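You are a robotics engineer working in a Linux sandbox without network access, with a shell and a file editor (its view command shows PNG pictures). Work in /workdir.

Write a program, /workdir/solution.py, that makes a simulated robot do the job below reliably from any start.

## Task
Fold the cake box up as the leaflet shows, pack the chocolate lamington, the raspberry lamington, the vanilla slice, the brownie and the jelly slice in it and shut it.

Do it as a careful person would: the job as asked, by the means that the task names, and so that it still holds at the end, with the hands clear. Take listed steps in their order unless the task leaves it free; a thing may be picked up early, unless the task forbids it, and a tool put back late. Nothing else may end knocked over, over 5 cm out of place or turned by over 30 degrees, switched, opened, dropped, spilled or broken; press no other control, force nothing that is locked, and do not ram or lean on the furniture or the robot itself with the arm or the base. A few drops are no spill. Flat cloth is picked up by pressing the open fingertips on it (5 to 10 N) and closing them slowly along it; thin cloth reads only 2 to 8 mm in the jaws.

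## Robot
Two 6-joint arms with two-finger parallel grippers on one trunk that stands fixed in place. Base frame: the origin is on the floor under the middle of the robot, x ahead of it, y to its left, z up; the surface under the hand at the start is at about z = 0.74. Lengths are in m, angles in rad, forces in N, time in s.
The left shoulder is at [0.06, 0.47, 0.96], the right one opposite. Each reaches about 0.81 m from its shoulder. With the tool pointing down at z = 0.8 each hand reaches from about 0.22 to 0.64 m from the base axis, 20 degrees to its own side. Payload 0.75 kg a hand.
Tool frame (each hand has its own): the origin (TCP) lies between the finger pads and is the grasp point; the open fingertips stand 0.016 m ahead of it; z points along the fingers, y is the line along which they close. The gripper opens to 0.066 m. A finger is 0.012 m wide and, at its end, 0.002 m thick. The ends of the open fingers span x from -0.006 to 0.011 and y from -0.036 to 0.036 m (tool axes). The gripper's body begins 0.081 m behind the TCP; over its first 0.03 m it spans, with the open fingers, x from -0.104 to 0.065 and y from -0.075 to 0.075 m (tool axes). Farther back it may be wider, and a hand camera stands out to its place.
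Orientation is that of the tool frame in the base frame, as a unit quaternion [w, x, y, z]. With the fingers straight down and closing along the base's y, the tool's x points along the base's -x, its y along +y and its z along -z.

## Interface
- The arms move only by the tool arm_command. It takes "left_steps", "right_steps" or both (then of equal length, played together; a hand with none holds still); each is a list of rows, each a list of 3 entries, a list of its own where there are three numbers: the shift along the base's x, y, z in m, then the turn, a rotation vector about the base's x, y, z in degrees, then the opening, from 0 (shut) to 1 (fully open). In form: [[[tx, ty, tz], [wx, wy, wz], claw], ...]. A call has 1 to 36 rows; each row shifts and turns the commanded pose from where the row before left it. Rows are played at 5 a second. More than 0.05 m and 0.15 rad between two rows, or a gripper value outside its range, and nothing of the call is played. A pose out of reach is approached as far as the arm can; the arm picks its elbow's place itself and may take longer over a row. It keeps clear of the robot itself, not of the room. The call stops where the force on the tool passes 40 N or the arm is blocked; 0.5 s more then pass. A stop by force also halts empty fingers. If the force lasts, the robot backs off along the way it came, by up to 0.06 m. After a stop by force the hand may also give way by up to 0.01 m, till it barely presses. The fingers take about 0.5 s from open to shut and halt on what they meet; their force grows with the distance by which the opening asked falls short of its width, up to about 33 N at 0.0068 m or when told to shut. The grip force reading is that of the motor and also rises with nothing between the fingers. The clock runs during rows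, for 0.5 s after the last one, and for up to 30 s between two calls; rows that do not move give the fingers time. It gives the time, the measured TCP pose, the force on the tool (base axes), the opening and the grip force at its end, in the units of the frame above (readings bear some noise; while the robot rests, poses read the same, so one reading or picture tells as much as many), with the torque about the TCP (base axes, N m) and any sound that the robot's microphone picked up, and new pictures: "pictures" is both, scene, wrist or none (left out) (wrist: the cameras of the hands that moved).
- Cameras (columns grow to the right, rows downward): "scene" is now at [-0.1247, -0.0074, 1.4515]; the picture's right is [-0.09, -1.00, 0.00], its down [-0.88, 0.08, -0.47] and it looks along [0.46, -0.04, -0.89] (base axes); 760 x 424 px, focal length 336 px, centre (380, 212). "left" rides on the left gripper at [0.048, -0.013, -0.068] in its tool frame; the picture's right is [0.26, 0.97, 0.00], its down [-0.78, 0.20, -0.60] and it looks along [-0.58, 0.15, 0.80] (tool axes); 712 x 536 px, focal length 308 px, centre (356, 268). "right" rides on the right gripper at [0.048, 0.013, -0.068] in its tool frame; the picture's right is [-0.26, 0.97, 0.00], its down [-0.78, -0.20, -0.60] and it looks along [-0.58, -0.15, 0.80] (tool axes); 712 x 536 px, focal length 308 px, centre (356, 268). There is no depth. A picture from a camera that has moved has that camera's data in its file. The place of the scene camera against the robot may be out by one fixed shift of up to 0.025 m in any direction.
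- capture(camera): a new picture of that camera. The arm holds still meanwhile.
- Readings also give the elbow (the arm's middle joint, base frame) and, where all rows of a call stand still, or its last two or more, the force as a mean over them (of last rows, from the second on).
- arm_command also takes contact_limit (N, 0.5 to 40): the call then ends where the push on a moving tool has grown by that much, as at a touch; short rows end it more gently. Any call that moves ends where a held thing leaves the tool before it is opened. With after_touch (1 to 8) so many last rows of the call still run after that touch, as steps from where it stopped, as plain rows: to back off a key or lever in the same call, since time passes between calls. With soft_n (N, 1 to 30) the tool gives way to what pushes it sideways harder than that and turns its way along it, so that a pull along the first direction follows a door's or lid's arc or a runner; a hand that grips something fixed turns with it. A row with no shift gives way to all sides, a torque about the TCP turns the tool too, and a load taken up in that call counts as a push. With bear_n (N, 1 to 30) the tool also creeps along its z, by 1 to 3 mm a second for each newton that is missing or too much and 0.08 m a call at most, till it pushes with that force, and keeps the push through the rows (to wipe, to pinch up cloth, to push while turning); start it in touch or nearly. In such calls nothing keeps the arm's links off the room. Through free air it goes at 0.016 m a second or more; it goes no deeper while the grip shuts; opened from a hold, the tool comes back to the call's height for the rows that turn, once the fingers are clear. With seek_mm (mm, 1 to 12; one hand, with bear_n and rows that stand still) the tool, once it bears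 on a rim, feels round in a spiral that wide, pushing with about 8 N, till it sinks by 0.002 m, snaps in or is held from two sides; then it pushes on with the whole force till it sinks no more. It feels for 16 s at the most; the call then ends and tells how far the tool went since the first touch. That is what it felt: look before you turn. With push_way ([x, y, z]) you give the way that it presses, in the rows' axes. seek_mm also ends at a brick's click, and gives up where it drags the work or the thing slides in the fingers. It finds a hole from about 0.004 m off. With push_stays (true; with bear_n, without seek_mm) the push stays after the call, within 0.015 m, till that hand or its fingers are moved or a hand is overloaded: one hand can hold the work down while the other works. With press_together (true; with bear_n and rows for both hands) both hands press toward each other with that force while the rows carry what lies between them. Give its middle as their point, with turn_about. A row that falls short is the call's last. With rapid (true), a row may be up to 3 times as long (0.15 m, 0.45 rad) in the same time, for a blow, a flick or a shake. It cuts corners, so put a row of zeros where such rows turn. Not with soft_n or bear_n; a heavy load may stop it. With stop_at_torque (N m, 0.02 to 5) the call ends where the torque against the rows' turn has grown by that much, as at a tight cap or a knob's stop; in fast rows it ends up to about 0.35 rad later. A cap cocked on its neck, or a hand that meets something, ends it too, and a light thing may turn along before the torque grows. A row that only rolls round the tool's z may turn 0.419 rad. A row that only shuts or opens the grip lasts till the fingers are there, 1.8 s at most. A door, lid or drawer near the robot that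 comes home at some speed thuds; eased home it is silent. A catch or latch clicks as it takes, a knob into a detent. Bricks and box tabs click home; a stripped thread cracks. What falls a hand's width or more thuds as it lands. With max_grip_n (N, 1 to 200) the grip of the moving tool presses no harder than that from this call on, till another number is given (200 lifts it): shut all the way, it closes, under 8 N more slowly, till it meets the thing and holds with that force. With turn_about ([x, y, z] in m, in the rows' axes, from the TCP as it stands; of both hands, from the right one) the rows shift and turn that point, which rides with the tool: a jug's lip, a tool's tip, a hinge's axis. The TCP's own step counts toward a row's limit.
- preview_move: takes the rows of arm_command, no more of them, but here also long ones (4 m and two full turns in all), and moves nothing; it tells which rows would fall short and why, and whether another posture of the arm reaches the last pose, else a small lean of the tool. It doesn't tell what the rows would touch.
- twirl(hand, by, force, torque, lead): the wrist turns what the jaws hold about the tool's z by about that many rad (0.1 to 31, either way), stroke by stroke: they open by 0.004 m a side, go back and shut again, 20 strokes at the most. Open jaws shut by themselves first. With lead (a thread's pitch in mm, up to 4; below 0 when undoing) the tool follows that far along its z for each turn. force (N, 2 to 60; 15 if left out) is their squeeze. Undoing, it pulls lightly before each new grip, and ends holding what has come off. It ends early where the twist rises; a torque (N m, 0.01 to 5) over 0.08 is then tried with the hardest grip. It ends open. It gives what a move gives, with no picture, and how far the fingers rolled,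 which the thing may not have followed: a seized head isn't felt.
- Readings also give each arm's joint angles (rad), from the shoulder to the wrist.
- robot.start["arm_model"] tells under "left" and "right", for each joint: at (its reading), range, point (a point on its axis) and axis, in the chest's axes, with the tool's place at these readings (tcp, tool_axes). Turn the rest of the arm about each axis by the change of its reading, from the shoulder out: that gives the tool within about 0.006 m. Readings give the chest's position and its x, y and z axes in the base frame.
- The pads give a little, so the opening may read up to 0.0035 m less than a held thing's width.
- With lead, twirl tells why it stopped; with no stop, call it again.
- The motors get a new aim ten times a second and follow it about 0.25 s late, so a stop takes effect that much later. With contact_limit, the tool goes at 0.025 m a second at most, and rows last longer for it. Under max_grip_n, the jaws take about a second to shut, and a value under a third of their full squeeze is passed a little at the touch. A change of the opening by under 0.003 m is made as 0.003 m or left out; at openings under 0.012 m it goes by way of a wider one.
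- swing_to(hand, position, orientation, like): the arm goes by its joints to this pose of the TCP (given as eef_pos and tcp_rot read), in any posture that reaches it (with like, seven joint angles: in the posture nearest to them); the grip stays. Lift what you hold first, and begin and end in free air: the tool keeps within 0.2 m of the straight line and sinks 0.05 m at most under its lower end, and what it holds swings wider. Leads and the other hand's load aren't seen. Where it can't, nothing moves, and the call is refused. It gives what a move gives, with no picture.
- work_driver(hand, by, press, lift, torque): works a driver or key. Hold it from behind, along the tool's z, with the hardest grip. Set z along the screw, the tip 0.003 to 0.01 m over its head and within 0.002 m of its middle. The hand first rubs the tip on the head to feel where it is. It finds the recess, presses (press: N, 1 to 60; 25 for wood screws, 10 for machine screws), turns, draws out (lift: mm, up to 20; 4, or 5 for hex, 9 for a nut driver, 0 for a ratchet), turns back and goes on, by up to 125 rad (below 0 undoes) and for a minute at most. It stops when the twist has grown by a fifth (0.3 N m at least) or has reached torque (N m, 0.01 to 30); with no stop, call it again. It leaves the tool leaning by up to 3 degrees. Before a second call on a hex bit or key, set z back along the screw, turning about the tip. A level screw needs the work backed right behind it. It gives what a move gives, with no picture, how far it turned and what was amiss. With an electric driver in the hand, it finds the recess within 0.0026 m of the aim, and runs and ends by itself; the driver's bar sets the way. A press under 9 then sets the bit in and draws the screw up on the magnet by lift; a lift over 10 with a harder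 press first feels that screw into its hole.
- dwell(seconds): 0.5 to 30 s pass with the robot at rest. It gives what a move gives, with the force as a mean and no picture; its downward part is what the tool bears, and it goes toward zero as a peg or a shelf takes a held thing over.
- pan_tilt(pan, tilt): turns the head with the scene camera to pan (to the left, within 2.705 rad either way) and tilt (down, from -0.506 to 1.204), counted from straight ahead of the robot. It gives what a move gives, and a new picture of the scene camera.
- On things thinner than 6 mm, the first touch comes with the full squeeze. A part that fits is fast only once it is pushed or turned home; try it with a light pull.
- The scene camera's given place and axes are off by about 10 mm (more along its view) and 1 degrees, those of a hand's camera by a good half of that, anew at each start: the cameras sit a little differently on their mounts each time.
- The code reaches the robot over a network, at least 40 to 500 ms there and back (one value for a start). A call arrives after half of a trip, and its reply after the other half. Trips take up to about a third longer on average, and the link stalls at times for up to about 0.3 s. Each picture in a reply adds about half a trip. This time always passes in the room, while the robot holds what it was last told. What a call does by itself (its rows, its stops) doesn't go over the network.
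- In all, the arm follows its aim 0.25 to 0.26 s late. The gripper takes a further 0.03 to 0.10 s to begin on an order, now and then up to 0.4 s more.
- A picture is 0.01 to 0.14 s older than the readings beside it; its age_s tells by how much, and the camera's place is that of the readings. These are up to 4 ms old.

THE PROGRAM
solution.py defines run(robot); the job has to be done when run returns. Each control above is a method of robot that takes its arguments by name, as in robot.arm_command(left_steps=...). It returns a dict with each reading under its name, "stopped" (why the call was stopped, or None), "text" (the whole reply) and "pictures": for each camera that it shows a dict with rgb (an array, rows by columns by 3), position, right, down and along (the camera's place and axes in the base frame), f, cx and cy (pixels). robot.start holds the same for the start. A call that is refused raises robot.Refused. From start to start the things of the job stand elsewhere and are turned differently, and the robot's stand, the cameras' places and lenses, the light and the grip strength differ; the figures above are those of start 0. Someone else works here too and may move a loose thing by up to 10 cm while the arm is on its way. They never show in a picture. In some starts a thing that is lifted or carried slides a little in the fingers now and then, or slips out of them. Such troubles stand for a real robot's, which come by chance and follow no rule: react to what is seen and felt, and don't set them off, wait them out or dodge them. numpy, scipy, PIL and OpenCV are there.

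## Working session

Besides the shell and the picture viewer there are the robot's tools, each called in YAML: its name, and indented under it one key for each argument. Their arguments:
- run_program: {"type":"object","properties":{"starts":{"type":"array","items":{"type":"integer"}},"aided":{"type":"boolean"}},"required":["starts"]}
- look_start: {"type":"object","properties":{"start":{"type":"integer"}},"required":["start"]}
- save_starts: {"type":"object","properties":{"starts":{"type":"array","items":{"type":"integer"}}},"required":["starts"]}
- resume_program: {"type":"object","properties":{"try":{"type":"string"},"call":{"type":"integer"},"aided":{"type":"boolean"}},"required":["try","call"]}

Start 0 reads:
time_s: 0.0
left_eef_pos: [0.4165, 0.3042, 0.981]
left_tcp_rot: [-0.007, 0.001, 1.0, 0.004]
left_force: [0.3, 0.3, -0.2]
left_wrist_torque: [0.02, 0.0, 0.04]
left_width: 0.066
left_grasp_force: 0.1
left_joint angles: [0.436, 0.15, 0.0, 1.644, 0.0, 1.363, 0.433]
left_elbow: [0.1539, 0.426, 1.2477]
right_eef_pos: [0.2793, -0.0709, 1.0549]
right_tcp_rot: [-0.003, -0.002, 1.0, -0.005]
right_force: [-0.7, 1.0, 0.2]
right_wrist_torque: [-0.05, 0.01, 0.03]
right_width: 0.066
right_grasp_force: 0.1
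right_joint angles: [1.068, 0.354, 0.0, 1.105, 0.0, 1.696, 1.063]
right_elbow: [0.137, -0.3299, 1.2209]
chest position: [0.0001, 0.0, 0.9599]
chest axes: [[1.0, 0.0, 0.0], [0.0, 1.0, 0.0], [0.0, 0.0, 1.0]]
head pan, tilt: [-0.091, 1.087]
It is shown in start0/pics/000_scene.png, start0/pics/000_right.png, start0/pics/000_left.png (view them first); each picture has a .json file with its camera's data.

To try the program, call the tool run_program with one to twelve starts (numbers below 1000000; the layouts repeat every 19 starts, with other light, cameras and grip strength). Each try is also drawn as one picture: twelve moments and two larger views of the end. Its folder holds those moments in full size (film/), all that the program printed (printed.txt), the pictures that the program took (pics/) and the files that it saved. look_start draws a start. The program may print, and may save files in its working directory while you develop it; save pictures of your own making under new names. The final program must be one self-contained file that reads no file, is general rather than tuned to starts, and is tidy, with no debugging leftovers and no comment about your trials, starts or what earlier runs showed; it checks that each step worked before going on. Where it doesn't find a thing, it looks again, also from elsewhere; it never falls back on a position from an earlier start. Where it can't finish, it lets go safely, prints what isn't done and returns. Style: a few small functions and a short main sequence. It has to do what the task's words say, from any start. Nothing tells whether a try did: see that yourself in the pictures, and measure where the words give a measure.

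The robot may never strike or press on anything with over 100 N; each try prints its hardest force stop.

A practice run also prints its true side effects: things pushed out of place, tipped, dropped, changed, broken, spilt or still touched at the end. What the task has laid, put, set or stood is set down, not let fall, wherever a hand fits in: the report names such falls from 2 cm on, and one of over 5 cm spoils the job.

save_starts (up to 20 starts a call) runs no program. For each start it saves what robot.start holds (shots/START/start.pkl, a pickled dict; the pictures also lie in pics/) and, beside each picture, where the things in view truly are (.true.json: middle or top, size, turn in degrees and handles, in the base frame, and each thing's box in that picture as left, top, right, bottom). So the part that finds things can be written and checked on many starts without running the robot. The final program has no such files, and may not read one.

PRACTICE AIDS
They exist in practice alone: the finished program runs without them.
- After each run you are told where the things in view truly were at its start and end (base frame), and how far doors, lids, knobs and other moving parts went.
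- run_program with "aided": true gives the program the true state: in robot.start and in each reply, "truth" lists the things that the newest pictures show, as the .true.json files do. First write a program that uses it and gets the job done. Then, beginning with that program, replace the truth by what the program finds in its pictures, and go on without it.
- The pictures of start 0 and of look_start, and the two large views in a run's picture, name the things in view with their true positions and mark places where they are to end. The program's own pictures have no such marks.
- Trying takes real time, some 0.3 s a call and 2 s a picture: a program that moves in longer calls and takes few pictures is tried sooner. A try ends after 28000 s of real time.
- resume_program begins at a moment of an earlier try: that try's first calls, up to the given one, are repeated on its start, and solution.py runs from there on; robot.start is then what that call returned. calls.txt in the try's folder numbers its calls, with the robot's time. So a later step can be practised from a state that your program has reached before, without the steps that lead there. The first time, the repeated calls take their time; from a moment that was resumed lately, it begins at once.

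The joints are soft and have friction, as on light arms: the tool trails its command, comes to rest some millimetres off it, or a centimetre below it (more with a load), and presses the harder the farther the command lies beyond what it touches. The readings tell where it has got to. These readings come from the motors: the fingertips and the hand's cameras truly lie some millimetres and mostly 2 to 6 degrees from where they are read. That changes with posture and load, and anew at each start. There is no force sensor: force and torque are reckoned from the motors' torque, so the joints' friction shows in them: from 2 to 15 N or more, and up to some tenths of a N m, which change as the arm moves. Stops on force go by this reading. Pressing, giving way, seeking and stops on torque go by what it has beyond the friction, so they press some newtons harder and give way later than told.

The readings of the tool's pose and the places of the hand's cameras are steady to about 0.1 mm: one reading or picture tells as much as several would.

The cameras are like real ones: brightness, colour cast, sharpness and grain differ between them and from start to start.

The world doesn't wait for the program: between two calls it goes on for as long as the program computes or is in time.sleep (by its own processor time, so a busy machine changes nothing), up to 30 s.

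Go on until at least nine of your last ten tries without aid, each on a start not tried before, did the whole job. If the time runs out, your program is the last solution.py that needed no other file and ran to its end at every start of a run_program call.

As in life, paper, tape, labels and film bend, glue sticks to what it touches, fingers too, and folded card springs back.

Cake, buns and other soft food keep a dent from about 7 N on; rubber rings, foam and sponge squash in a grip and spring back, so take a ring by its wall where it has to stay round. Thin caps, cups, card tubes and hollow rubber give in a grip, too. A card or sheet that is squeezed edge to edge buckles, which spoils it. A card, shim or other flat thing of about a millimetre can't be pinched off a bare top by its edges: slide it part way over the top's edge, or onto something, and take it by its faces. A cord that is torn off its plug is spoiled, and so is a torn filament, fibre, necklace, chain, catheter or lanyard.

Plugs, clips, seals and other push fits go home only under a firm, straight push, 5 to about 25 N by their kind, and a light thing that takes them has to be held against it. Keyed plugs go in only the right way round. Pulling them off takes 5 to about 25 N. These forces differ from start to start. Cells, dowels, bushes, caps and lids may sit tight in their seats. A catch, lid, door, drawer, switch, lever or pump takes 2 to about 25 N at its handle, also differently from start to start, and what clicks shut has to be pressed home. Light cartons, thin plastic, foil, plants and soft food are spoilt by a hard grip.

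```bash
cd /workdir; ls -laR . | head -50; cat start0/pics/*.json; nproc; free -g; python3 -c "import cv2, scipy, numpy; print(cv2.__version__, scipy.__version__, numpy.__version__)"
```

```text
.:
total 16
drwxr-xr-x  4 agent agent 4096 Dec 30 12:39 .
drwxr-xr-x 22 root  root  4096 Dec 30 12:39 ..
drwxr-xr-x  2 agent agent 4096 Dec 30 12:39 pics
drwxr-xr-x  3 agent agent 4096 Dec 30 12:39 start0

./pics:
total 8
drwxr-xr-x 2 agent agent 4096 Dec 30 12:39 .
drwxr-xr-x 4 agent agent 4096 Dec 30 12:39 ..

./start0:
total 12
drwxr-xr-x 3 agent agent 4096 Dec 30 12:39 .
drwxr-xr-x 4 agent agent 4096 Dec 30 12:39 ..
drwxr-xr-x 2 agent agent 4096 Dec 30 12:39 pics

./start0/pics:
total 1480
drwxr-xr-x 2 agent agent   4096 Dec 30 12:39 .
drwxr-xr-x 3 agent agent   4096 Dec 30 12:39 ..
-rw-r--r-- 1 agent agent    198 Jan  1  1970 000_left.json
-rw-r--r-- 1 agent agent 456920 Jan  1  1970 000_left.png
-rw-r--r-- 1 agent agent    200 Jan  1  1970 000_right.json
-rw-r--r-- 1 agent agent 569739 Jan  1  1970 000_right.png
-rw-r--r-- 1 agent agent    201 Jan  1  1970 000_scene.json
-rw-r--r-- 1 agent agent 461100 Jan  1  1970 000_scene.png
{"position": [0.3708, 0.2911, 1.0497], "right": [-0.2541, 0.9671, 0.0124], "down": [0.7841, 0.1985, 0.5879], "along": [0.5661, 0.1592, -0.8088], "f": 307.5, "cx": 356.0, "cy": 268.0, "age_s": 0.107}{"position": [0.2322, -0.058, 1.1228], "right": [0.2512, 0.9679, -0.0098], "down": [0.7804, -0.1965, 0.5937], "along": [0.5727, -0.1567, -0.8046], "f": 307.5, "cx": 356.0, "cy": 268.0, "age_s": 0.138}{"position": [-0.1247, -0.0074, 1.4515], "right": [-0.0905, -0.9959, 0.0], "down": [-0.8815, 0.0801, -0.4653], "along": [0.4634, -0.0421, -0.8851], "f": 335.8, "cx": 380.0, "cy": 212.0, "age_s": 0.113}2
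               total        used        free      shared  buff/cache   available
Mem:               3           0           3           0           0           3
Swap:              0           0           0
4.12.0 1.16.1 2.3.5
```

View /workdir/start0/pics/000_scene.png

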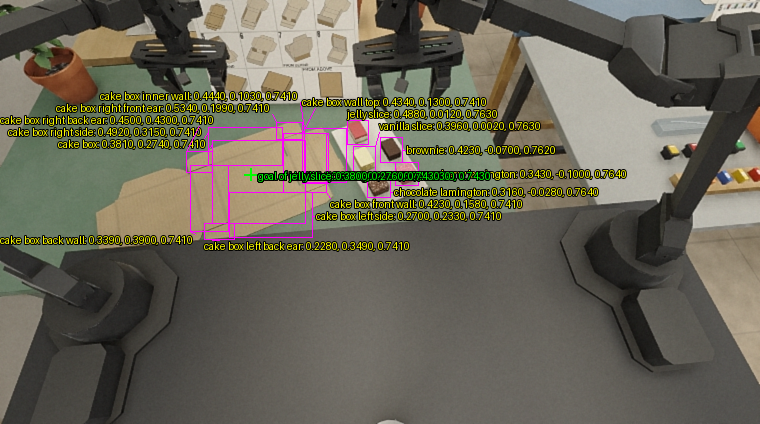

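View /workdir/start0/pics/000_right.png

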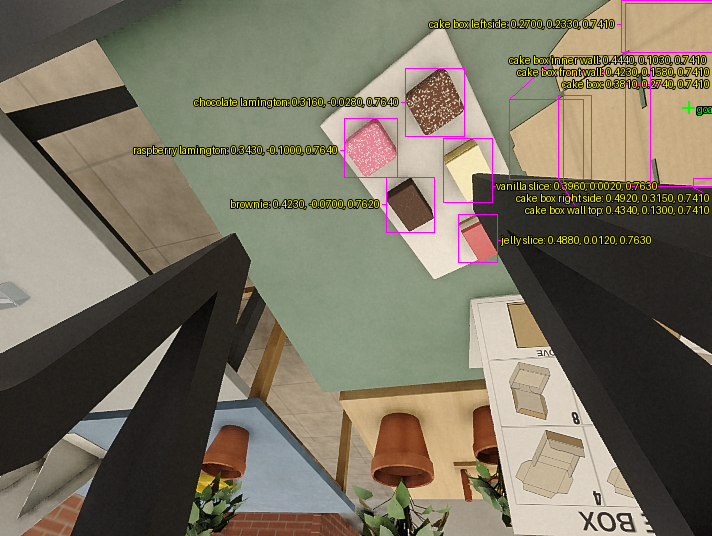

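View /workdir/start0/pics/000_left.png

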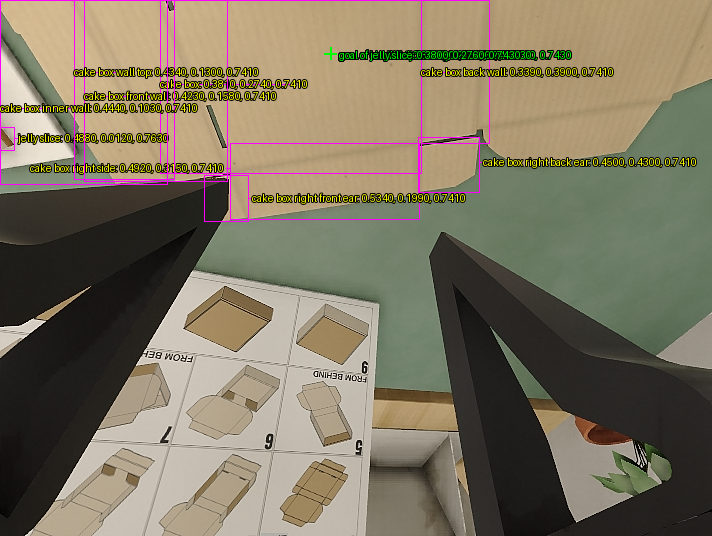

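save_starts:
  starts: [0,1,2,3,4,5,6,7,8,9,10,11,12,13,14,15,16,17,18]

```text
shots/0: start.pkl, pics/000_scene.true.json, pics/000_right.true.json, pics/000_left.true.json
shots/1: start.pkl, pics/000_scene.true.json, pics/000_right.true.json, pics/000_left.true.json
shots/2: start.pkl, pics/000_scene.true.json, pics/000_right.true.json, pics/000_left.true.json
shots/3: start.pkl, pics/000_scene.true.json, pics/000_right.true.json, pics/000_left.true.json
shots/4: start.pkl, pics/000_scene.true.json, pics/000_right.true.json, pics/000_left.true.json
shots/5: start.pkl, pics/000_scene.true.json, pics/000_right.true.json, pics/000_left.true.json
shots/6: start.pkl, pics/000_scene.true.json, pics/000_right.true.json, pics/000_left.true.json
shots/7: start.pkl, pics/000_scene.true.json, pics/000_right.true.json, pics/000_left.true.json
shots/8: start.pkl, pics/000_scene.true.json, pics/000_right.true.json, pics/000_left.true.json
shots/9: start.pkl, pics/000_scene.true.json, pics/000_right.true.json, pics/000_left.true.json
shots/10: start.pkl, pics/000_scene.true.json, pics/000_right.true.json, pics/000_left.true.json
shots/11: start.pkl, pics/000_scene.true.json, pics/000_right.true.json, pics/000_left.true.json
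shots/12: start.pkl, pics/000_scene.true.json, pics/000_right.true.json, pics/000_left.true.json
shots/13: start.pkl, pics/000_scene.true.json, pics/000_right.true.json, pics/000_left.true.json
shots/14: start.pkl, pics/000_scene.true.json, pics/000_right.true.json, pics/000_left.true.json
shots/15: start.pkl, pics/000_scene.true.json, pics/000_right.true.json, pics/000_left.true.json
shots/16: start.pkl, pics/000_scene.true.json, pics/000_right.true.json, pics/000_left.true.json
shots/17: start.pkl, pics/000_scene.true.json, pics/000_right.true.json, pics/000_left.true.json
shots/18: start.pkl, pics/000_scene.true.json, pics/000_right.true.json, pics/000_left.true.json
```

```bash
cd /workdir; ls -R shots/0; cat shots/0/pics/000_scene.true.json; echo; python3 -c "
import pickle
d=pickle.load(open('shots/0/start.pkl','rb'))
for k,v in d.items():
    if k=='pictures':
        for c,p in v.items(): print(c,{a:(b.shape if hasattr(b,'shape') else b) for a,b in p.items()})
    else: print(k,repr(v))
"
```

```text
shots/0:
pics
start.pkl

shots/0/pics:
000_left.json
000_left.png
000_left.true.json
000_right.json
000_right.png
000_right.true.json
000_scene.json
000_scene.png
000_scene.true.json
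{"time_s": 0.0, "things": [{"name": "cake box", "centre": [0.381, 0.274, 0.741], "size": [0.183, 0.193, 0.003], "yaw": 20.0, "tilt": 0, "foot_top_z": [0.74, 0.743], "box": [212, 140, 305, 223]}, {"name": "chocolate lamington", "centre": [0.316, -0.028, 0.764], "size": [0.044, 0.044, 0.028], "yaw": -70.0, "tilt": 0, "foot_top_z": [0.75, 0.778], "box": [367, 173, 390, 197]}, {"name": "cake box inside", "top": [0.38, 0.276, 0.743], "size": [0.156, 0.156], "yaw": 20.0}, {"name": "raspberry lamington", "centre": [0.343, -0.1, 0.764], "size": [0.044, 0.044, 0.028], "yaw": -70.0, "tilt": 0, "foot_top_z": [0.75, 0.778], "box": [395, 162, 418, 185]}, {"name": "vanilla slice", "centre": [0.396, 0.002, 0.763], "size": [0.036, 0.054, 0.027], "yaw": -70.0, "tilt": 0, "foot_top_z": [0.75, 0.777], "box": [353, 146, 375, 173]}, {"name": "brownie", "centre": [0.423, -0.07, 0.762], "size": [0.036, 0.054, 0.024], "yaw": -70.0, "tilt": 0, "foot_top_z": [0.75, 0.774], "box": [380, 137, 402, 162]}, {"name": "jelly slice", "centre": [0.488, 0.012, 0.763], "size": [0.036, 0.054, 0.026], "yaw": -70.0, "tilt": 0, "foot_top_z": [0.75, 0.776], "box": [347, 120, 368, 144]}, {"name": "cake box right side", "centre": [0.492, 0.315, 0.741], "moves": "turns", "axis": [0.34, -0.94, 0.0], "pivot": [0.467, 0.305, 0.741], "now": 0.0, "shut_open": [90.0, 0.0], "box": [208, 127, 282, 165]}, {"name": "cake box back wall", "centre": [0.339, 0.39, 0.741], "moves": "turns", "axis": [0.94, 0.34, 0.0], "pivot": [0.348, 0.365, 0.741], "now": -0.0, "shut_open": [90.0, 0.0], "box": [190, 165, 228, 231]}, {"name": "cake box right back ear", "centre": [0.45, 0.43, 0.741], "handles": [[0.438, 0.449, 0.741]], "moves": "turns", "axis": [0.94, 0.34, 0.0], "pivot": [0.461, 0.402, 0.741], "now": 0.0, "shut_open": [90.0, 0.0],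 "box": [186, 151, 212, 172]}, {"name": "cake box front wall", "centre": [0.423, 0.158, 0.741], "moves": "turns", "axis": [-0.94, -0.34, 0.0], "pivot": [0.414, 0.183, 0.741], "now": -0.0, "shut_open": [90.0, 0.0], "box": [283, 133, 326, 192]}, {"name": "cake box right front ear", "centre": [0.534, 0.199, 0.741], "handles": [[0.538, 0.177, 0.741]], "moves": "turns", "axis": [-0.94, -0.34, 0.0], "pivot": [0.525, 0.227, 0.741], "now": -0.0, "shut_open": [90.0, 0.0], "box": [276, 122, 302, 139]}, {"name": "cake box left side", "centre": [0.27, 0.233, 0.741], "moves": "turns", "axis": [-0.34, 0.94, 0.0], "pivot": [0.295, 0.243, 0.741], "now": 0.0, "shut_open": [90.0, 0.0], "box": [229, 192, 312, 237]}, {"name": "cake box wall top", "centre": [0.434, 0.13, 0.741], "moves": "turns", "axis": [-0.94, -0.34, 0.0], "pivot": [0.432, 0.133, 0.741], "now": -0.0, "shut_open": [90.0, 0.0], "box": [302, 133, 328, 183]}, {"name": "cake box left back ear", "centre": [0.228, 0.349, 0.741], "handles": [[0.23, 0.374, 0.741]], "moves": "turns", "axis": [0.94, 0.34, 0.0], "pivot": [0.238, 0.321, 0.741], "now": 0.0, "shut_open": [90.0, 0.0], "box": [204, 223, 234, 239]}, {"name": "cake box inner wall", "centre": [0.444, 0.103, 0.741], "handles": [[0.45, 0.085, 0.741]], "moves": "turns", "axis": [-0.94, -0.34, 0.0], "pivot": [0.435, 0.127, 0.741], "now": -0.0, "shut_open": [90.0, 0.0], "box": [304, 128, 346, 182]}]}
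stopped None
text 'time_s: 0.0\nleft_eef_pos: [0.4165, 0.3042, 0.981]\nleft_tcp_rot: [-0.007, 0.001, 1.0, 0.004]\nleft_force: [0.3, 0.3, -0.2]\nleft_wrist_torque: [0.02, 0.0, 0.04]\nleft_width: 0.066\nleft_grasp_force: 0.1\nleft_joint angles: [0.436, 0.15, 0.0, 1.644, 0.0, 1.363, 0.433]\nleft_elbow: [0.1539, 0.426, 1.2477]\nright_eef_pos: [0.2793, -0.0709, 1.0549]\nright_tcp_rot: [-0.003, -0.002, 1.0, -0.005]\nright_force: [-0.7, 1.0, 0.2]\nright_wrist_torque: [-0.05, 0.01, 0.03]\nright_width: 0.066\nright_grasp_force: 0.1\nright_joint angles: [1.068, 0.354, 0.0, 1.105, 0.0, 1.696, 1.063]\nright_elbow: [0.137, -0.3299, 1.2209]\nchest position: [0.0001, 0.0, 0.9599]\nchest axes: [[1.0, 0.0, 0.0], [0.0, 1.0, 0.0], [0.0, 0.0, 1.0]]\nhead pan, tilt: [-0.091, 1.087]'
time_s 0.0
left_eef_pos [0.4165, 0.3042, 0.981]
left_tcp_rot [-0.007, 0.001, 1.0, 0.004]
left_force [0.3, 0.3, -0.2]
left_wrist_torque [0.02, 0.0, 0.04]
left_width 0.066
left_grasp_force 0.1
left_joint angles [0.436, 0.15, 0.0, 1.644, 0.0, 1.363, 0.433]
left_elbow [0.1539, 0.426, 1.2477]
right_eef_pos [0.2793, -0.0709, 1.0549]
right_tcp_rot [-0.003, -0.002, 1.0, -0.005]
right_force [-0.7, 1.0, 0.2]
right_wrist_torque [-0.05, 0.01, 0.03]
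right_width 0.066
right_grasp_force 0.1
right_joint angles [1.068, 0.354, 0.0, 1.105, 0.0, 1.696, 1.063]
right_elbow [0.137, -0.3299, 1.2209]
chest position [0.0001, 0.0, 0.9599]
chest axes [[1.0, 0.0, 0.0], [0.0, 1.0, 0.0], [0.0, 0.0, 1.0]]
head pan, tilt [-0.091, 1.087]
scene {'position': (3,), 'right': (3,), 'down': (3,), 'along': (3,), 'f': 335.8, 'cx': 380.0, 'cy': 212.0, 'age_s': 0.113, 'rgb': (424, 760, 3)}
right {'position': (3,), 'right': (3,), 'down': (3,), 'along': (3,), 'f': 307.5, 'cx': 356.0, 'cy': 268.0, 'age_s': 0.138, 'rgb': (536, 712, 3)}
left {'position': (3,), 'right': (3,), 'down': (3,), 'along': (3,), 'f': 307.5, 'cx': 356.0, 'cy': 268.0, 'age_s': 0.107, 'rgb': (536, 712, 3)}
arm_model {'left': {'at': [0.43563, 0.15097, 0.0, 1.6441, -0.0007, 1.3631, 0.43249], 'range': [[-3.05433, 3.05433], [-1.81514, 1.22173], [0.0, 0.0], [0.03491, 3.10669], [-3.05433, 3.05433], [-1.8326, 2.19911], [-3.05433, 3.05433]], 'point': [[0.06, 0.47, -0.0481], [0.06, 0.47, 0.0], [0.06, 0.47, 0.0], [0.1543, 0.4261, 0.2876], [0.3311, 0.3438, 0.2432], [0.4194, 0.3027, 0.2209], [0.4179, 0.3035, 0.1162]], 'axis': [[0.0, 0.0, -1.0], [0.422, 0.9066, 0.0], [0.0, 0.0, 0.0], [0.422, 0.9066, 0.0], [-0.8839, 0.4114, 0.2223], [0.4221, 0.9065, 0.0007], [0.0146, -0.0076, 0.9999]], 'slides': [False, False, False, False, False, False, False], 'tcp': [0.4166, 0.3042, 0.0212], 'tool_axes': [[-0.9999, 0.0024, 0.0139], [0.0025, 1.0, 0.0076], [-0.0138, 0.0076, -0.9999]]}, 'right': {'at': [1.06832, 0.3536, 0.0, 1.1041, 0.00087, 1.69663, 1.06343], 'range': [[-3.05433, 3.05433], [-1.81514, 1.22173], [0.0, 0.0], [0.03491, 3.10669], [-3.05433, 3.05433], [-1.8326, 2.19911], [-3.05433, 3.05433]], 'point': [[0.06, -0.47, -0.048], [0.06, -0.47, 0.0], [0.06, -0.47, 0.0], [0.1369, -0.33, 0.2608], [0.2326,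 -0.1559, 0.2834], [0.2805, -0.0688, 0.2947], [0.2798, -0.0699, 0.1899]], 'axis': [[0.0, 0.0, 1.0], [-0.8764, 0.4816, 0.0], [0.0, 0.0, 0.0], [-0.8764, 0.4816, 0.0], [0.4786, 0.8708, 0.1129], [-0.8764, 0.4816, 0.0008], [-0.0069, -0.0108, -0.9999]], 'slides': [False, False, False, False, False, False, False], 'tcp': [0.2792, -0.0709, 0.095], 'tool_axes': [[-1.0, -0.004, 0.0061], [-0.0041, 0.9999, -0.0108], [-0.0061, -0.0108, -0.9999]]}}
```

```bash
cd /workdir; cat > show_starts.py <<'E'
import pickle, json, numpy as np, cv2
from PIL import Image
ims=[]
for s in range(19):
    d=pickle.load(open(f'shots/{s}/start.pkl','rb'))
    im=d['pictures']['scene']['rgb'].copy()
    cv2.putText(im,str(s),(10,400),0,1.2,(255,255,0),2)
    ims.append(im[:300,:])
    T={}
    for c in ['scene','left','right']:
        for t in json.load(open(f'shots/{s}/pics/000_{c}.true.json'))['things']: T[t['name']]=t
    b=T['cake box']
    print(s,b['centre'],b['size'],b['yaw'],T.get('cake box inside',{}).get('size'),d['left_eef_pos'],d['right_eef_pos'],d['head pan, tilt'])
    for n,t in T.items():
        if 'cake box' not in n: print('    ',n,t.get('centre'),t.get('size'),t.get('yaw'))
ims.append(ims[0]*0)
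Image.fromarray(np.vstack([np.hstack(ims[i:i+2]) for i in range(0,10,2)])).save('m0.png')
Image.fromarray(np.vstack([np.hstack(ims[i:i+2]) for i in range(10,20,2)])).save('m1.png')
E
python3 show_starts.py
```

```text
0 [0.381, 0.274, 0.741] [0.183, 0.193, 0.003] 20.0 [0.156, 0.156] [0.4165, 0.3042, 0.981] [0.2793, -0.0709, 1.0549] [-0.091, 1.087]
     chocolate lamington [0.316, -0.028, 0.764] [0.044, 0.044, 0.028] -70.0
     raspberry lamington [0.343, -0.1, 0.764] [0.044, 0.044, 0.028] -70.0
     vanilla slice [0.396, 0.002, 0.763] [0.036, 0.054, 0.027] -70.0
     brownie [0.423, -0.07, 0.762] [0.036, 0.054, 0.024] -70.0
     jelly slice [0.488, 0.012, 0.763] [0.036, 0.054, 0.026] -70.0
1 [0.421, 0.373, 0.741] [0.183, 0.193, 0.003] 8.0 [0.156, 0.156] [0.3568, 0.2167, 0.976] [0.275, -0.086, 1.0554] [0.195, 0.709]
     chocolate lamington [0.385, -0.116, 0.764] [0.044, 0.044, 0.028] -11.0
     raspberry lamington [0.46, -0.13, 0.764] [0.044, 0.044, 0.028] -11.0
     vanilla slice [0.4, -0.032, 0.763] [0.036, 0.054, 0.027] -11.0
     brownie [0.476, -0.047, 0.762] [0.036, 0.054, 0.024] -11.0
     jelly slice [0.439, 0.052, 0.763] [0.036, 0.054, 0.026] -11.0
     cake board [0.438, -0.039, 0.745] [0.15, 0.27, 0.01] -11.0
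2 [0.405, 0.266, 0.741] [0.183, 0.193, 0.003] 23.0 [0.156, 0.156] [0.3673, 0.199, 1.01] [0.3168, -0.1551, 1.0705] [0.017, 0.857]
     chocolate lamington [0.429, -0.068, 0.764] [0.044, 0.044, 0.028] -156.0
     raspberry lamington [0.359, -0.1, 0.764] [0.044, 0.044, 0.028] -156.0
     vanilla slice [0.464, -0.146, 0.763] [0.036, 0.054, 0.027] -156.0
     brownie [0.394, -0.177, 0.762] [0.036, 0.054, 0.024] -156.0
     jelly slice [0.48, -0.237, 0.763] [0.036, 0.054, 0.026] -156.0
3 [0.312, 0.204, 0.741] [0.183, 0.193, 0.003] 21.0 [0.156, 0.156] [0.3465, 0.0632, 1.0064] [0.4117, -0.3061, 0.9742] [0.126, 1.201]
     chocolate lamington [0.422, -0.195, 0.764] [0.044, 0.044, 0.028] 139.0
     raspberry lamington [0.363, -0.145, 0.764] [0.044, 0.044, 0.028] 139.0
     vanilla slice [0.367, -0.259, 0.763] [0.036, 0.054, 0.027] 139.0
     brownie [0.308, -0.209, 0.762] [0.036, 0.054, 0.024] 139.0
     jelly slice [0.291, -0.313, 0.763] [0.036, 0.054, 0.026] 139.0
     cake board [0.338, -0.235, 0.745] [0.15, 0.27, 0.01] 139.0
     leaflet [0.662, 0.043, 0.873] [0.42, 0.193, 0.265] -103.0
4 [0.328, 0.269, 0.741] [0.183, 0.193, 0.003] 0.0 [0.156, 0.156] [0.4299, 0.2943, 0.9967] [0.3865, -0.1558, 0.9771] [0.175, 0.918]
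     chocolate lamington [0.514, -0.019, 0.764] [0.044, 0.044, 0.028] 176.0
     raspberry lamington [0.437, -0.014, 0.764] [0.044, 0.044, 0.028] 176.0
     vanilla slice [0.508, -0.104, 0.763] [0.036, 0.054, 0.027] 176.0
     brownie [0.431, -0.099, 0.762] [0.036, 0.054, 0.024] 176.0
     jelly slice [0.478, -0.192, 0.763] [0.036, 0.054, 0.026] 176.0
     cake board [0.47, -0.101, 0.745] [0.15, 0.27, 0.01] 176.0
     leaflet [0.649, 0.306, 0.873] [0.42, 0.193, 0.265] -96.0
5 [0.461, 0.304, 0.741] [0.183, 0.193, 0.003] -14.0 [0.156, 0.156] [0.3156, 0.1586, 1.075] [0.328, -0.1276, 1.0022] [-0.154, 1.1]
     chocolate lamington [0.418, -0.237, 0.764] [0.044, 0.044, 0.028] 27.0
     raspberry lamington [0.486, -0.202, 0.764] [0.044, 0.044, 0.028] 27.0
     vanilla slice [0.379, -0.162, 0.763] [0.036, 0.054, 0.027] 27.0
     brownie [0.447, -0.126, 0.762] [0.036, 0.054, 0.024] 27.0
     jelly slice [0.358, -0.071, 0.763] [0.036, 0.054, 0.026] 27.0
     cake board [0.413, -0.144, 0.745] [0.15, 0.27, 0.01] 27.0
6 [0.478, 0.206, 0.741] [0.183, 0.193, 0.003] -12.0 [0.156, 0.156] [0.335, 0.1108, 1.0223] [0.3681, -0.1968, 1.0396] [0.024, 0.84]
     chocolate lamington [0.371, -0.081, 0.764] [0.044, 0.044, 0.028] -116.0
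     raspberry lamington [0.337, -0.15, 0.764] [0.044, 0.044, 0.028] -116.0
     vanilla slice [0.447, -0.118, 0.763] [0.036, 0.054, 0.027] -116.0
     brownie [0.414, -0.187, 0.762] [0.036, 0.054, 0.024] -116.0
     jelly slice [0.518, -0.178, 0.763] [0.036, 0.054, 0.026] -116.0
     cake board [0.431, -0.152, 0.745] [0.15, 0.27, 0.01] -116.0
7 [0.422, 0.206, 0.741] [0.183, 0.193, 0.003] 18.0 [0.156, 0.156] [0.3491, 0.0454, 1.0167] [0.3974, -0.3046, 1.0084] [0.0, 0.822]
     chocolate lamington [0.419, -0.337, 0.764] [0.044, 0.044, 0.028] -10.0
     raspberry lamington [0.495, -0.35, 0.764] [0.044, 0.044, 0.028] -10.0
     vanilla slice [0.434, -0.253, 0.763] [0.036, 0.054, 0.027] -10.0
     brownie [0.51, -0.267, 0.762] [0.036, 0.054, 0.024] -10.0
     jelly slice [0.472, -0.169, 0.763] [0.036, 0.054, 0.026] -10.0
     cake board [0.471, -0.26, 0.745] [0.15, 0.27, 0.01] -10.0
8 [0.381, 0.265, 0.741] [0.183, 0.193, 0.003] -4.0 [0.156, 0.156] [0.3329, 0.1175, 1.0148] [0.3263, -0.1342, 1.0406] [0.047, 1.11]
     chocolate lamington [0.304, -0.041, 0.764] [0.044, 0.044, 0.028] -103.0
     raspberry lamington [0.286, -0.116, 0.764] [0.044, 0.044, 0.028] -103.0
     vanilla slice [0.387, -0.06, 0.763] [0.036, 0.054, 0.027] -103.0
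     brownie [0.369, -0.135, 0.762] [0.036, 0.054, 0.024] -103.0
     jelly slice [0.469, -0.104, 0.763] [0.036, 0.054, 0.026] -103.0
     cake board [0.378, -0.097, 0.745] [0.15, 0.27, 0.01] -103.0
9 [0.319, 0.227, 0.741] [0.183, 0.193, 0.003] 11.0 [0.156, 0.156] [0.3345, 0.1124, 1.0041] [0.3709, -0.191, 1.0179] [0.206, 1.075]
     chocolate lamington [0.472, -0.276, 0.764] [0.044, 0.044, 0.028] 69.0
     raspberry lamington [0.499, -0.204, 0.764] [0.044, 0.044, 0.028] 69.0
     vanilla slice [0.393, -0.246, 0.763] [0.036, 0.054, 0.027] 69.0
     brownie [0.42, -0.174, 0.762] [0.036, 0.054, 0.024] 69.0
     jelly slice [0.317, -0.193, 0.763] [0.036, 0.054, 0.026] 69.0
     cake board [0.406, -0.211, 0.745] [0.15, 0.27, 0.01] 69.0
10 [0.409, 0.338, 0.741] [0.183, 0.193, 0.003] 4.0 [0.156, 0.156] [0.3886, 0.2504, 1.0405] [0.273, -0.0926, 1.0581] [0.431, 1.04]
     chocolate lamington [0.464, -0.157, 0.764] [0.044, 0.044, 0.028] 58.0
     raspberry lamington [0.505, -0.091, 0.764] [0.044, 0.044, 0.028] 58.0
     vanilla slice [0.392, -0.112, 0.763] [0.036, 0.054, 0.027] 58.0
     brownie [0.432, -0.047, 0.762] [0.036, 0.054, 0.024] 58.0
     jelly slice [0.327, -0.046, 0.763] [0.036, 0.054, 0.026] 58.0
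     cake board [0.412, -0.08, 0.745] [0.15, 0.27, 0.01] 58.0
11 [0.4, 0.2, 0.741] [0.183, 0.193, 0.003] -11.0 [0.156, 0.156] [0.3309, 0.1234, 1.0164] [0.391, -0.143, 0.9769] [0.391, 0.997]
     chocolate lamington [0.451, -0.136, 0.764] [0.044, 0.044, 0.028] -54.0
     raspberry lamington [0.496, -0.199, 0.764] [0.044, 0.044, 0.028] -54.0
     vanilla slice [0.519, -0.086, 0.763] [0.036, 0.054, 0.027] -54.0
     brownie [0.565, -0.149, 0.762] [0.036, 0.054, 0.024] -54.0
     jelly slice [0.606, -0.052, 0.763] [0.036, 0.054, 0.026] -54.0
     cake board [0.542, -0.117, 0.745] [0.15, 0.27, 0.01] -54.0
12 [0.392, 0.241, 0.741] [0.183, 0.193, 0.003] 5.0 [0.156, 0.156] [0.3716, 0.1902, 1.0276] [0.3821, -0.1661, 0.981] [0.475, 1.094]
     chocolate lamington [0.326, -0.08, 0.764] [0.044, 0.044, 0.028] -80.0
     raspberry lamington [0.34, -0.156, 0.764] [0.044, 0.044, 0.028] -80.0
     vanilla slice [0.41, -0.065, 0.763] [0.036, 0.054, 0.027] -80.0
     brownie [0.424, -0.141, 0.762] [0.036, 0.054, 0.024] -80.0
     jelly slice [0.503, -0.071, 0.763] [0.036, 0.054, 0.026] -80.0
     cake board [0.417, -0.102, 0.745] [0.15, 0.27, 0.01] -80.0
13 [0.43, 0.323, 0.741] [0.183, 0.193, 0.003] -15.0 [0.156, 0.156] [0.3743, 0.2958, 1.0504] [0.372, -0.6547, 1.0352] [0.182, 0.939]
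     chocolate lamington [0.491, -0.108, 0.764] [0.044, 0.044, 0.028] 53.0
     raspberry lamington [0.538, -0.046, 0.764] [0.044, 0.044, 0.028] 53.0
     vanilla slice [0.424, -0.056, 0.763] [0.036, 0.054, 0.027] 53.0
     brownie [0.47, 0.005, 0.762] [0.036, 0.054, 0.024] 53.0
     jelly slice [0.366, 0.017, 0.763] [0.036, 0.054, 0.026] 53.0
14 [0.388, 0.159, 0.741] [0.183, 0.193, 0.003] 10.0 [0.156, 0.156] [0.2719, 0.0974, 1.0605] [0.3729, -0.1855, 1.0049] [0.054, 0.923]
     chocolate lamington [0.528, -0.206, 0.764] [0.044, 0.044, 0.028] 105.0
     raspberry lamington [0.509, -0.132, 0.764] [0.044, 0.044, 0.028] 105.0
     vanilla slice [0.446, -0.228, 0.763] [0.036, 0.054, 0.027] 105.0
     brownie [0.426, -0.153, 0.762] [0.036, 0.054, 0.024] 105.0
     jelly slice [0.353, -0.229, 0.763] [0.036, 0.054, 0.026] 105.0
     cake board [0.436, -0.191, 0.745] [0.15, 0.27, 0.01] 105.0
15 [0.375, 0.157, 0.741] [0.183, 0.193, 0.003] 17.0 [0.156, 0.156] [0.2837, 0.0506, 1.051] [0.3363, -0.2896, 0.9867] [-0.187, 0.827]
     chocolate lamington [0.523, -0.331, 0.764] [0.044, 0.044, 0.028] 12.0
     raspberry lamington [0.599, -0.315, 0.764] [0.044, 0.044, 0.028] 12.0
     vanilla slice [0.506, -0.247, 0.763] [0.036, 0.054, 0.027] 12.0
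     brownie [0.581, -0.231, 0.762] [0.036, 0.054, 0.024] 12.0
     jelly slice [0.51, -0.155, 0.763] [0.036, 0.054, 0.026] 12.0
     cake board [0.543, -0.24, 0.745] [0.15, 0.27, 0.01] 12.0
16 [0.343, 0.17, 0.741] [0.183, 0.193, 0.003] 9.0 [0.156, 0.156] [0.3474, 0.0531, 0.9962] [0.4338, -0.3576, 0.9761] [-0.084, 0.986]
     chocolate lamington [0.384, -0.314, 0.764] [0.044, 0.044, 0.028] -17.0
     raspberry lamington [0.458, -0.336, 0.764] [0.044, 0.044, 0.028] -17.0
     vanilla slice [0.408, -0.232, 0.763] [0.036, 0.054, 0.027] -17.0
     brownie [0.482, -0.255, 0.762] [0.036, 0.054, 0.024] -17.0
     jelly slice [0.456, -0.153, 0.763] [0.036, 0.054, 0.026] -17.0
     cake board [0.445, -0.243, 0.745] [0.15, 0.27, 0.01] -17.0
17 [0.415, 0.272, 0.741] [0.183, 0.193, 0.003] -11.0 [0.156, 0.156] [0.3745, 0.1837, 0.9976] [0.3221, -0.1443, 1.0642] [0.4, 0.841]
     chocolate lamington [0.443, -0.066, 0.764] [0.044, 0.044, 0.028] -164.0
     raspberry lamington [0.369, -0.087, 0.764] [0.044, 0.044, 0.028] -164.0
     vanilla slice [0.466, -0.147, 0.763] [0.036, 0.054, 0.027] -164.0
     brownie [0.392, -0.169, 0.762] [0.036, 0.054, 0.024] -164.0
     jelly slice [0.469, -0.24, 0.763] [0.036, 0.054, 0.026] -164.0
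     cake board [0.43, -0.158, 0.745] [0.15, 0.27, 0.01] -164.0
18 [0.5, 0.288, 0.741] [0.183, 0.193, 0.003] 3.0 [0.156, 0.156] [0.3094, 0.1711, 1.0643] [0.3262, -0.134, 1.0068] [-0.162, 1.023]
     chocolate lamington [0.501, -0.148, 0.764] [0.044, 0.044, 0.028] 76.0
     raspberry lamington [0.52, -0.073, 0.764] [0.044, 0.044, 0.028] 76.0
     vanilla slice [0.419, -0.127, 0.763] [0.036, 0.054, 0.027] 76.0
     brownie [0.438, -0.052, 0.762] [0.036, 0.054, 0.024] 76.0
     jelly slice [0.337, -0.082, 0.763] [0.036, 0.054, 0.026] 76.0
     cake board [0.428, -0.09, 0.745] [0.15, 0.27, 0.01] 76.0
```

View /workdir/m0.png

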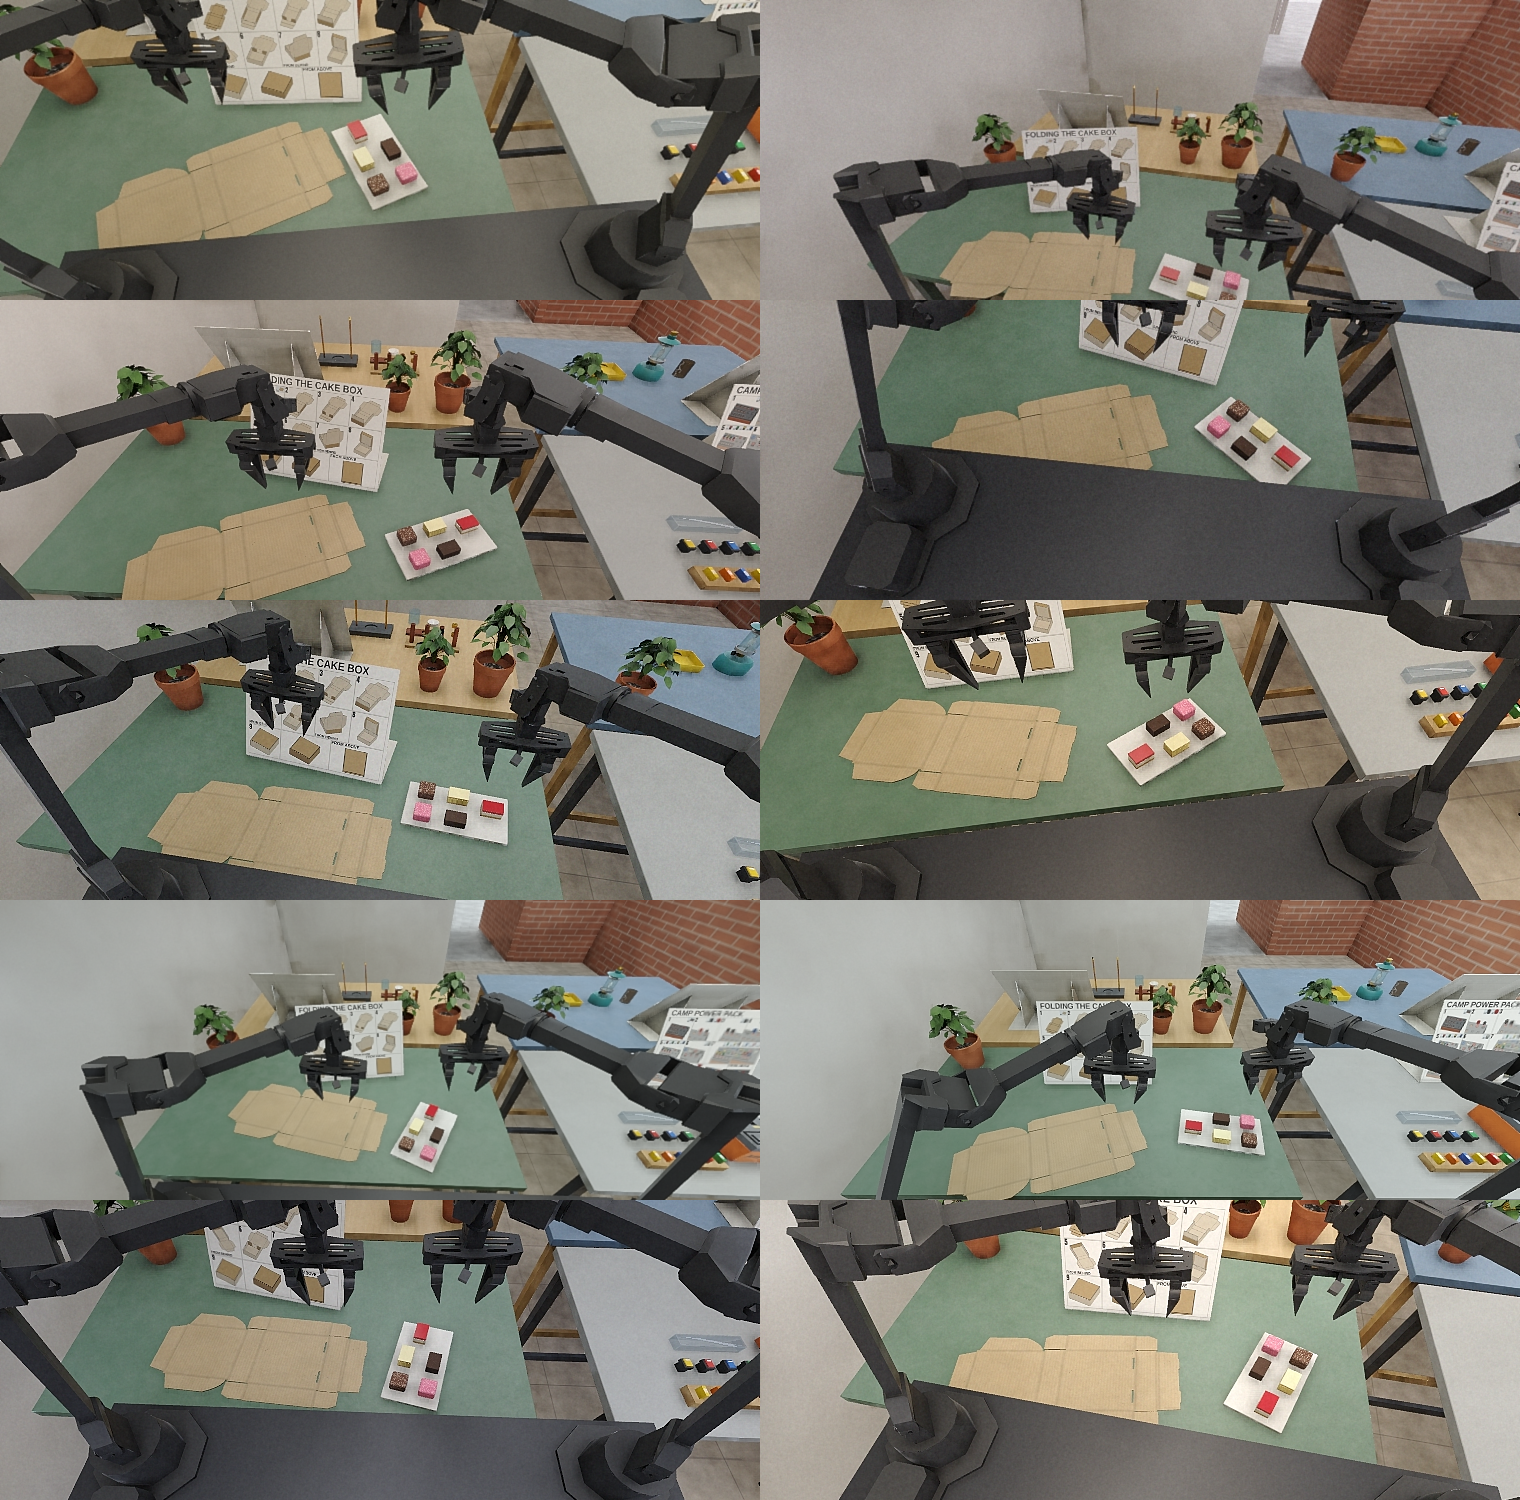

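```bash
cd /workdir; cat > parts.py <<'E'
import pickle, json, numpy as np
from collections import defaultdict
P=defaultdict(list)
for s in range(19):
    T={}
    for c in ['scene','left','right']:
        for t in json.load(open(f'shots/{s}/pics/000_{c}.true.json'))['things']: T[t['name']]=t
    b=T['cake box']
    c=np.array(T['cake box inside']['top']) if 'cake box inside' in T else None
    c=np.array(b['centre']); 
    a=T.get('cake box right side'); 
    # yaw from pivots
    y=np.radians(b['yaw'])
    if 'cake box left side' in T and a:
        d=np.array(a['centre'])-np.array(T['cake box left side']['centre']); y=np.arctan2(d[1],d[0])
    R=np.array([[np.cos(y),-np.sin(y),0],[np.sin(y),np.cos(y),0],[0,0,1]])
    for n,t in T.items():
        if 'cake box' in n or 'leaflet' in n:
            for k in ['centre','pivot','top']:
                if k in t: P[n,k].append(R.T@(np.array(t[k])-c))
            for i,h in enumerate(t.get('handles',[])): P[n,'h%d'%i].append(R.T@(np.array(h)-c))
            if 'axis' in t: P[n,'axis'].append(R.T@np.array(t['axis'])/1000); P[n,'so'].append(np.array(t['shut_open']+[t['now']])/1000)
    print(s,[ (n,t['centre'],t.get('yaw')) for n,t in T.items() if 'cake box' not in n and 'slice' not in n and 'lamington' not in n and 'brownie' not in n])
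for k,v in sorted(P.items()): print(k,len(v),np.round(np.mean(v,0)*1000,1),np.round(np.std(v,0)*1000,1))
E
python3 parts.py
```

```text
0 []
1 [('cake board', [0.438, -0.039, 0.745], -11.0)]
2 []
3 [('cake board', [0.338, -0.235, 0.745], 139.0), ('leaflet', [0.662, 0.043, 0.873], -103.0)]
4 [('cake board', [0.47, -0.101, 0.745], 176.0), ('leaflet', [0.649, 0.306, 0.873], -96.0)]
5 [('cake board', [0.413, -0.144, 0.745], 27.0)]
6 [('cake board', [0.431, -0.152, 0.745], -116.0)]
7 [('cake board', [0.471, -0.26, 0.745], -10.0)]
8 [('cake board', [0.378, -0.097, 0.745], -103.0)]
9 [('cake board', [0.406, -0.211, 0.745], 69.0)]
10 [('cake board', [0.412, -0.08, 0.745], 58.0)]
11 [('cake board', [0.542, -0.117, 0.745], -54.0)]
12 [('cake board', [0.417, -0.102, 0.745], -80.0)]
13 []
14 [('cake board', [0.436, -0.191, 0.745], 105.0)]
15 [('cake board', [0.543, -0.24, 0.745], 12.0)]
16 [('cake board', [0.445, -0.243, 0.745], -17.0)]
17 [('cake board', [0.43, -0.158, 0.745], -164.0)]
18 [('cake board', [0.428, -0.09, 0.745], 76.0)]
('cake box', 'centre') 19 [0. 0. 0.] [0. 0. 0.]
('cake box back wall', 'axis') 14 [1. 0. 0.] [0. 0. 0.]
('cake box back wall', 'centre') 14 [-1.000e-01  1.232e+02  0.000e+00] [0.6 0.5 0. ]
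('cake box back wall', 'pivot') 14 [-0.1 96.7  0. ] [0.6 0.3 0. ]
('cake box back wall', 'so') 14 [90.  0.  0.] [0. 0. 0.]
('cake box front wall', 'axis') 19 [-1. -0.  0.] [0. 0. 0.]
('cake box front wall', 'centre') 19 [-1.000e-01 -1.232e+02  0.000e+00] [0.5 0.3 0. ]
('cake box front wall', 'pivot') 19 [ -0.1 -96.5   0. ] [0.4 0.5 0. ]
('cake box front wall', 'so') 19 [90.  0.  0.] [0. 0. 0.]
('cake box inner wall', 'axis') 18 [-1. -0.  0.] [0. 0. 0.]
('cake box inner wall', 'centre') 18 [ 1.000e-01 -1.825e+02  0.000e+00] [0.7 0.5 0. ]
('cake box inner wall', 'h0') 18 [-1.000e-01 -2.006e+02  0.000e+00] [0.6 0.5 0. ]
('cake box inner wall', 'pivot') 18 [   0.  -156.4    0. ] [0.6 0.4 0. ]
('cake box inner wall', 'so') 18 [90.  0.  0.] [0. 0. 0.]
('cake box inside', 'top') 19 [-0.2  1.7  2. ] [0.5 0.5 0. ]
('cake box left back ear', 'axis') 9 [ 1. -0.  0.] [0. 0. 0.]
('cake box left back ear', 'centre') 9 [-118.1  122.8    0. ] [0.7 0.7 0. ]
('cake box left back ear', 'h0') 9 [-107.7  145.5    0. ] [0.8 0.6 0. ]
('cake box left back ear', 'pivot') 9 [-118.6   93.4    0. ] [0.6 0.4 0. ]
('cake box left back ear', 'so') 9 [90.  0.  0.] [0. 0. 0.]
('cake box left front ear', 'axis') 17 [-1. -0.  0.] [0. 0. 0.]
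('cake box left front ear', 'centre') 17 [-118.1 -122.5    0. ] [0.5 0.7 0. ]
('cake box left front ear', 'h0') 17 [-107.6 -145.3    0. ] [0.5 0.6 0. ]
('cake box left front ear', 'pivot') 17 [-118.9  -93.3    0. ] [0.5 0.5 0. ]
('cake box left front ear', 'so') 17 [90.  0.  0.] [0. 0. 0.]
('cake box left side', 'axis') 18 [-0.  1.  0.] [0. 0. 0.]
('cake box left side', 'centre') 18 [-118.3    0.     0. ] [0.4 0.4 0. ]
('cake box left side', 'pivot') 18 [-91.7  -0.1   0. ] [0.5 0.4 0. ]
('cake box left side', 'so') 18 [90.  0.  0.] [0. 0. 0.]
('cake box right back ear', 'axis') 2 [ 1. -0.  0.] [0. 0. 0.]
('cake box right back ear', 'centre') 2 [118.4 122.7   0. ] [0.4 0.3 0. ]
('cake box right back ear', 'h0') 2 [114.1 144.7   0. ] [0.1 0.3 0. ]
('cake box right back ear', 'pivot') 2 [119.2  92.7   0. ] [0.2 0.3 0. ]
('cake box right back ear', 'so') 2 [90.  0.  0.] [0. 0. 0.]
('cake box right front ear', 'axis') 19 [-1. -0.  0.] [0. 0. 0.]
('cake box right front ear', 'centre') 19 [ 118.  -122.6    0. ] [0.5 0.5 0. ]
('cake box right front ear', 'h0') 19 [ 113.7 -145.     0. ] [0.5 0.5 0. ]
('cake box right front ear', 'pivot') 19 [118.7 -93.1   0. ] [0.4 0.7 0. ]
('cake box right front ear', 'so') 19 [90.  0.  0.] [0. 0. 0.]
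('cake box right lid wing', 'axis') 1 [ 0. -1.  0.] [0. 0. 0.]
('cake box right lid wing', 'centre') 1 [108. 245.   0.] [0. 0. 0.]
('cake box right lid wing', 'h0') 1 [124. 257.   0.] [0. 0. 0.]
('cake box right lid wing', 'pivot') 1 [ 87. 241.   0.] [0. 0. 0.]
('cake box right lid wing', 'so') 1 [90.  0.  0.] [0. 0. 0.]
('cake box right side', 'axis') 16 [ 0. -1.  0.] [0. 0. 0.]
('cake box right side', 'centre') 16 [118.  -0.   0.] [0.4 0.3 0. ]
('cake box right side', 'pivot') 16 [91.4 -0.   0. ] [0.4 0.6 0. ]
('cake box right side', 'so') 16 [90.  0.  0.] [0. 0. 0.]
('cake box wall top', 'axis') 19 [-1. -0.  0.] [0. 0. 0.]
('cake box wall top', 'centre') 19 [  -0.  -153.2    0. ] [0.5 0.4 0. ]
('cake box wall top', 'pivot') 19 [-1.000e-01 -1.495e+02  0.000e+00] [0.6 0.4 0. ]
('cake box wall top', 'so') 19 [90.  0.  0.] [0. 0. 0.]
('leaflet', 'centre') 2 [ 295.5 -118.9  132. ] [ 25.5 155.9   0. ]
```

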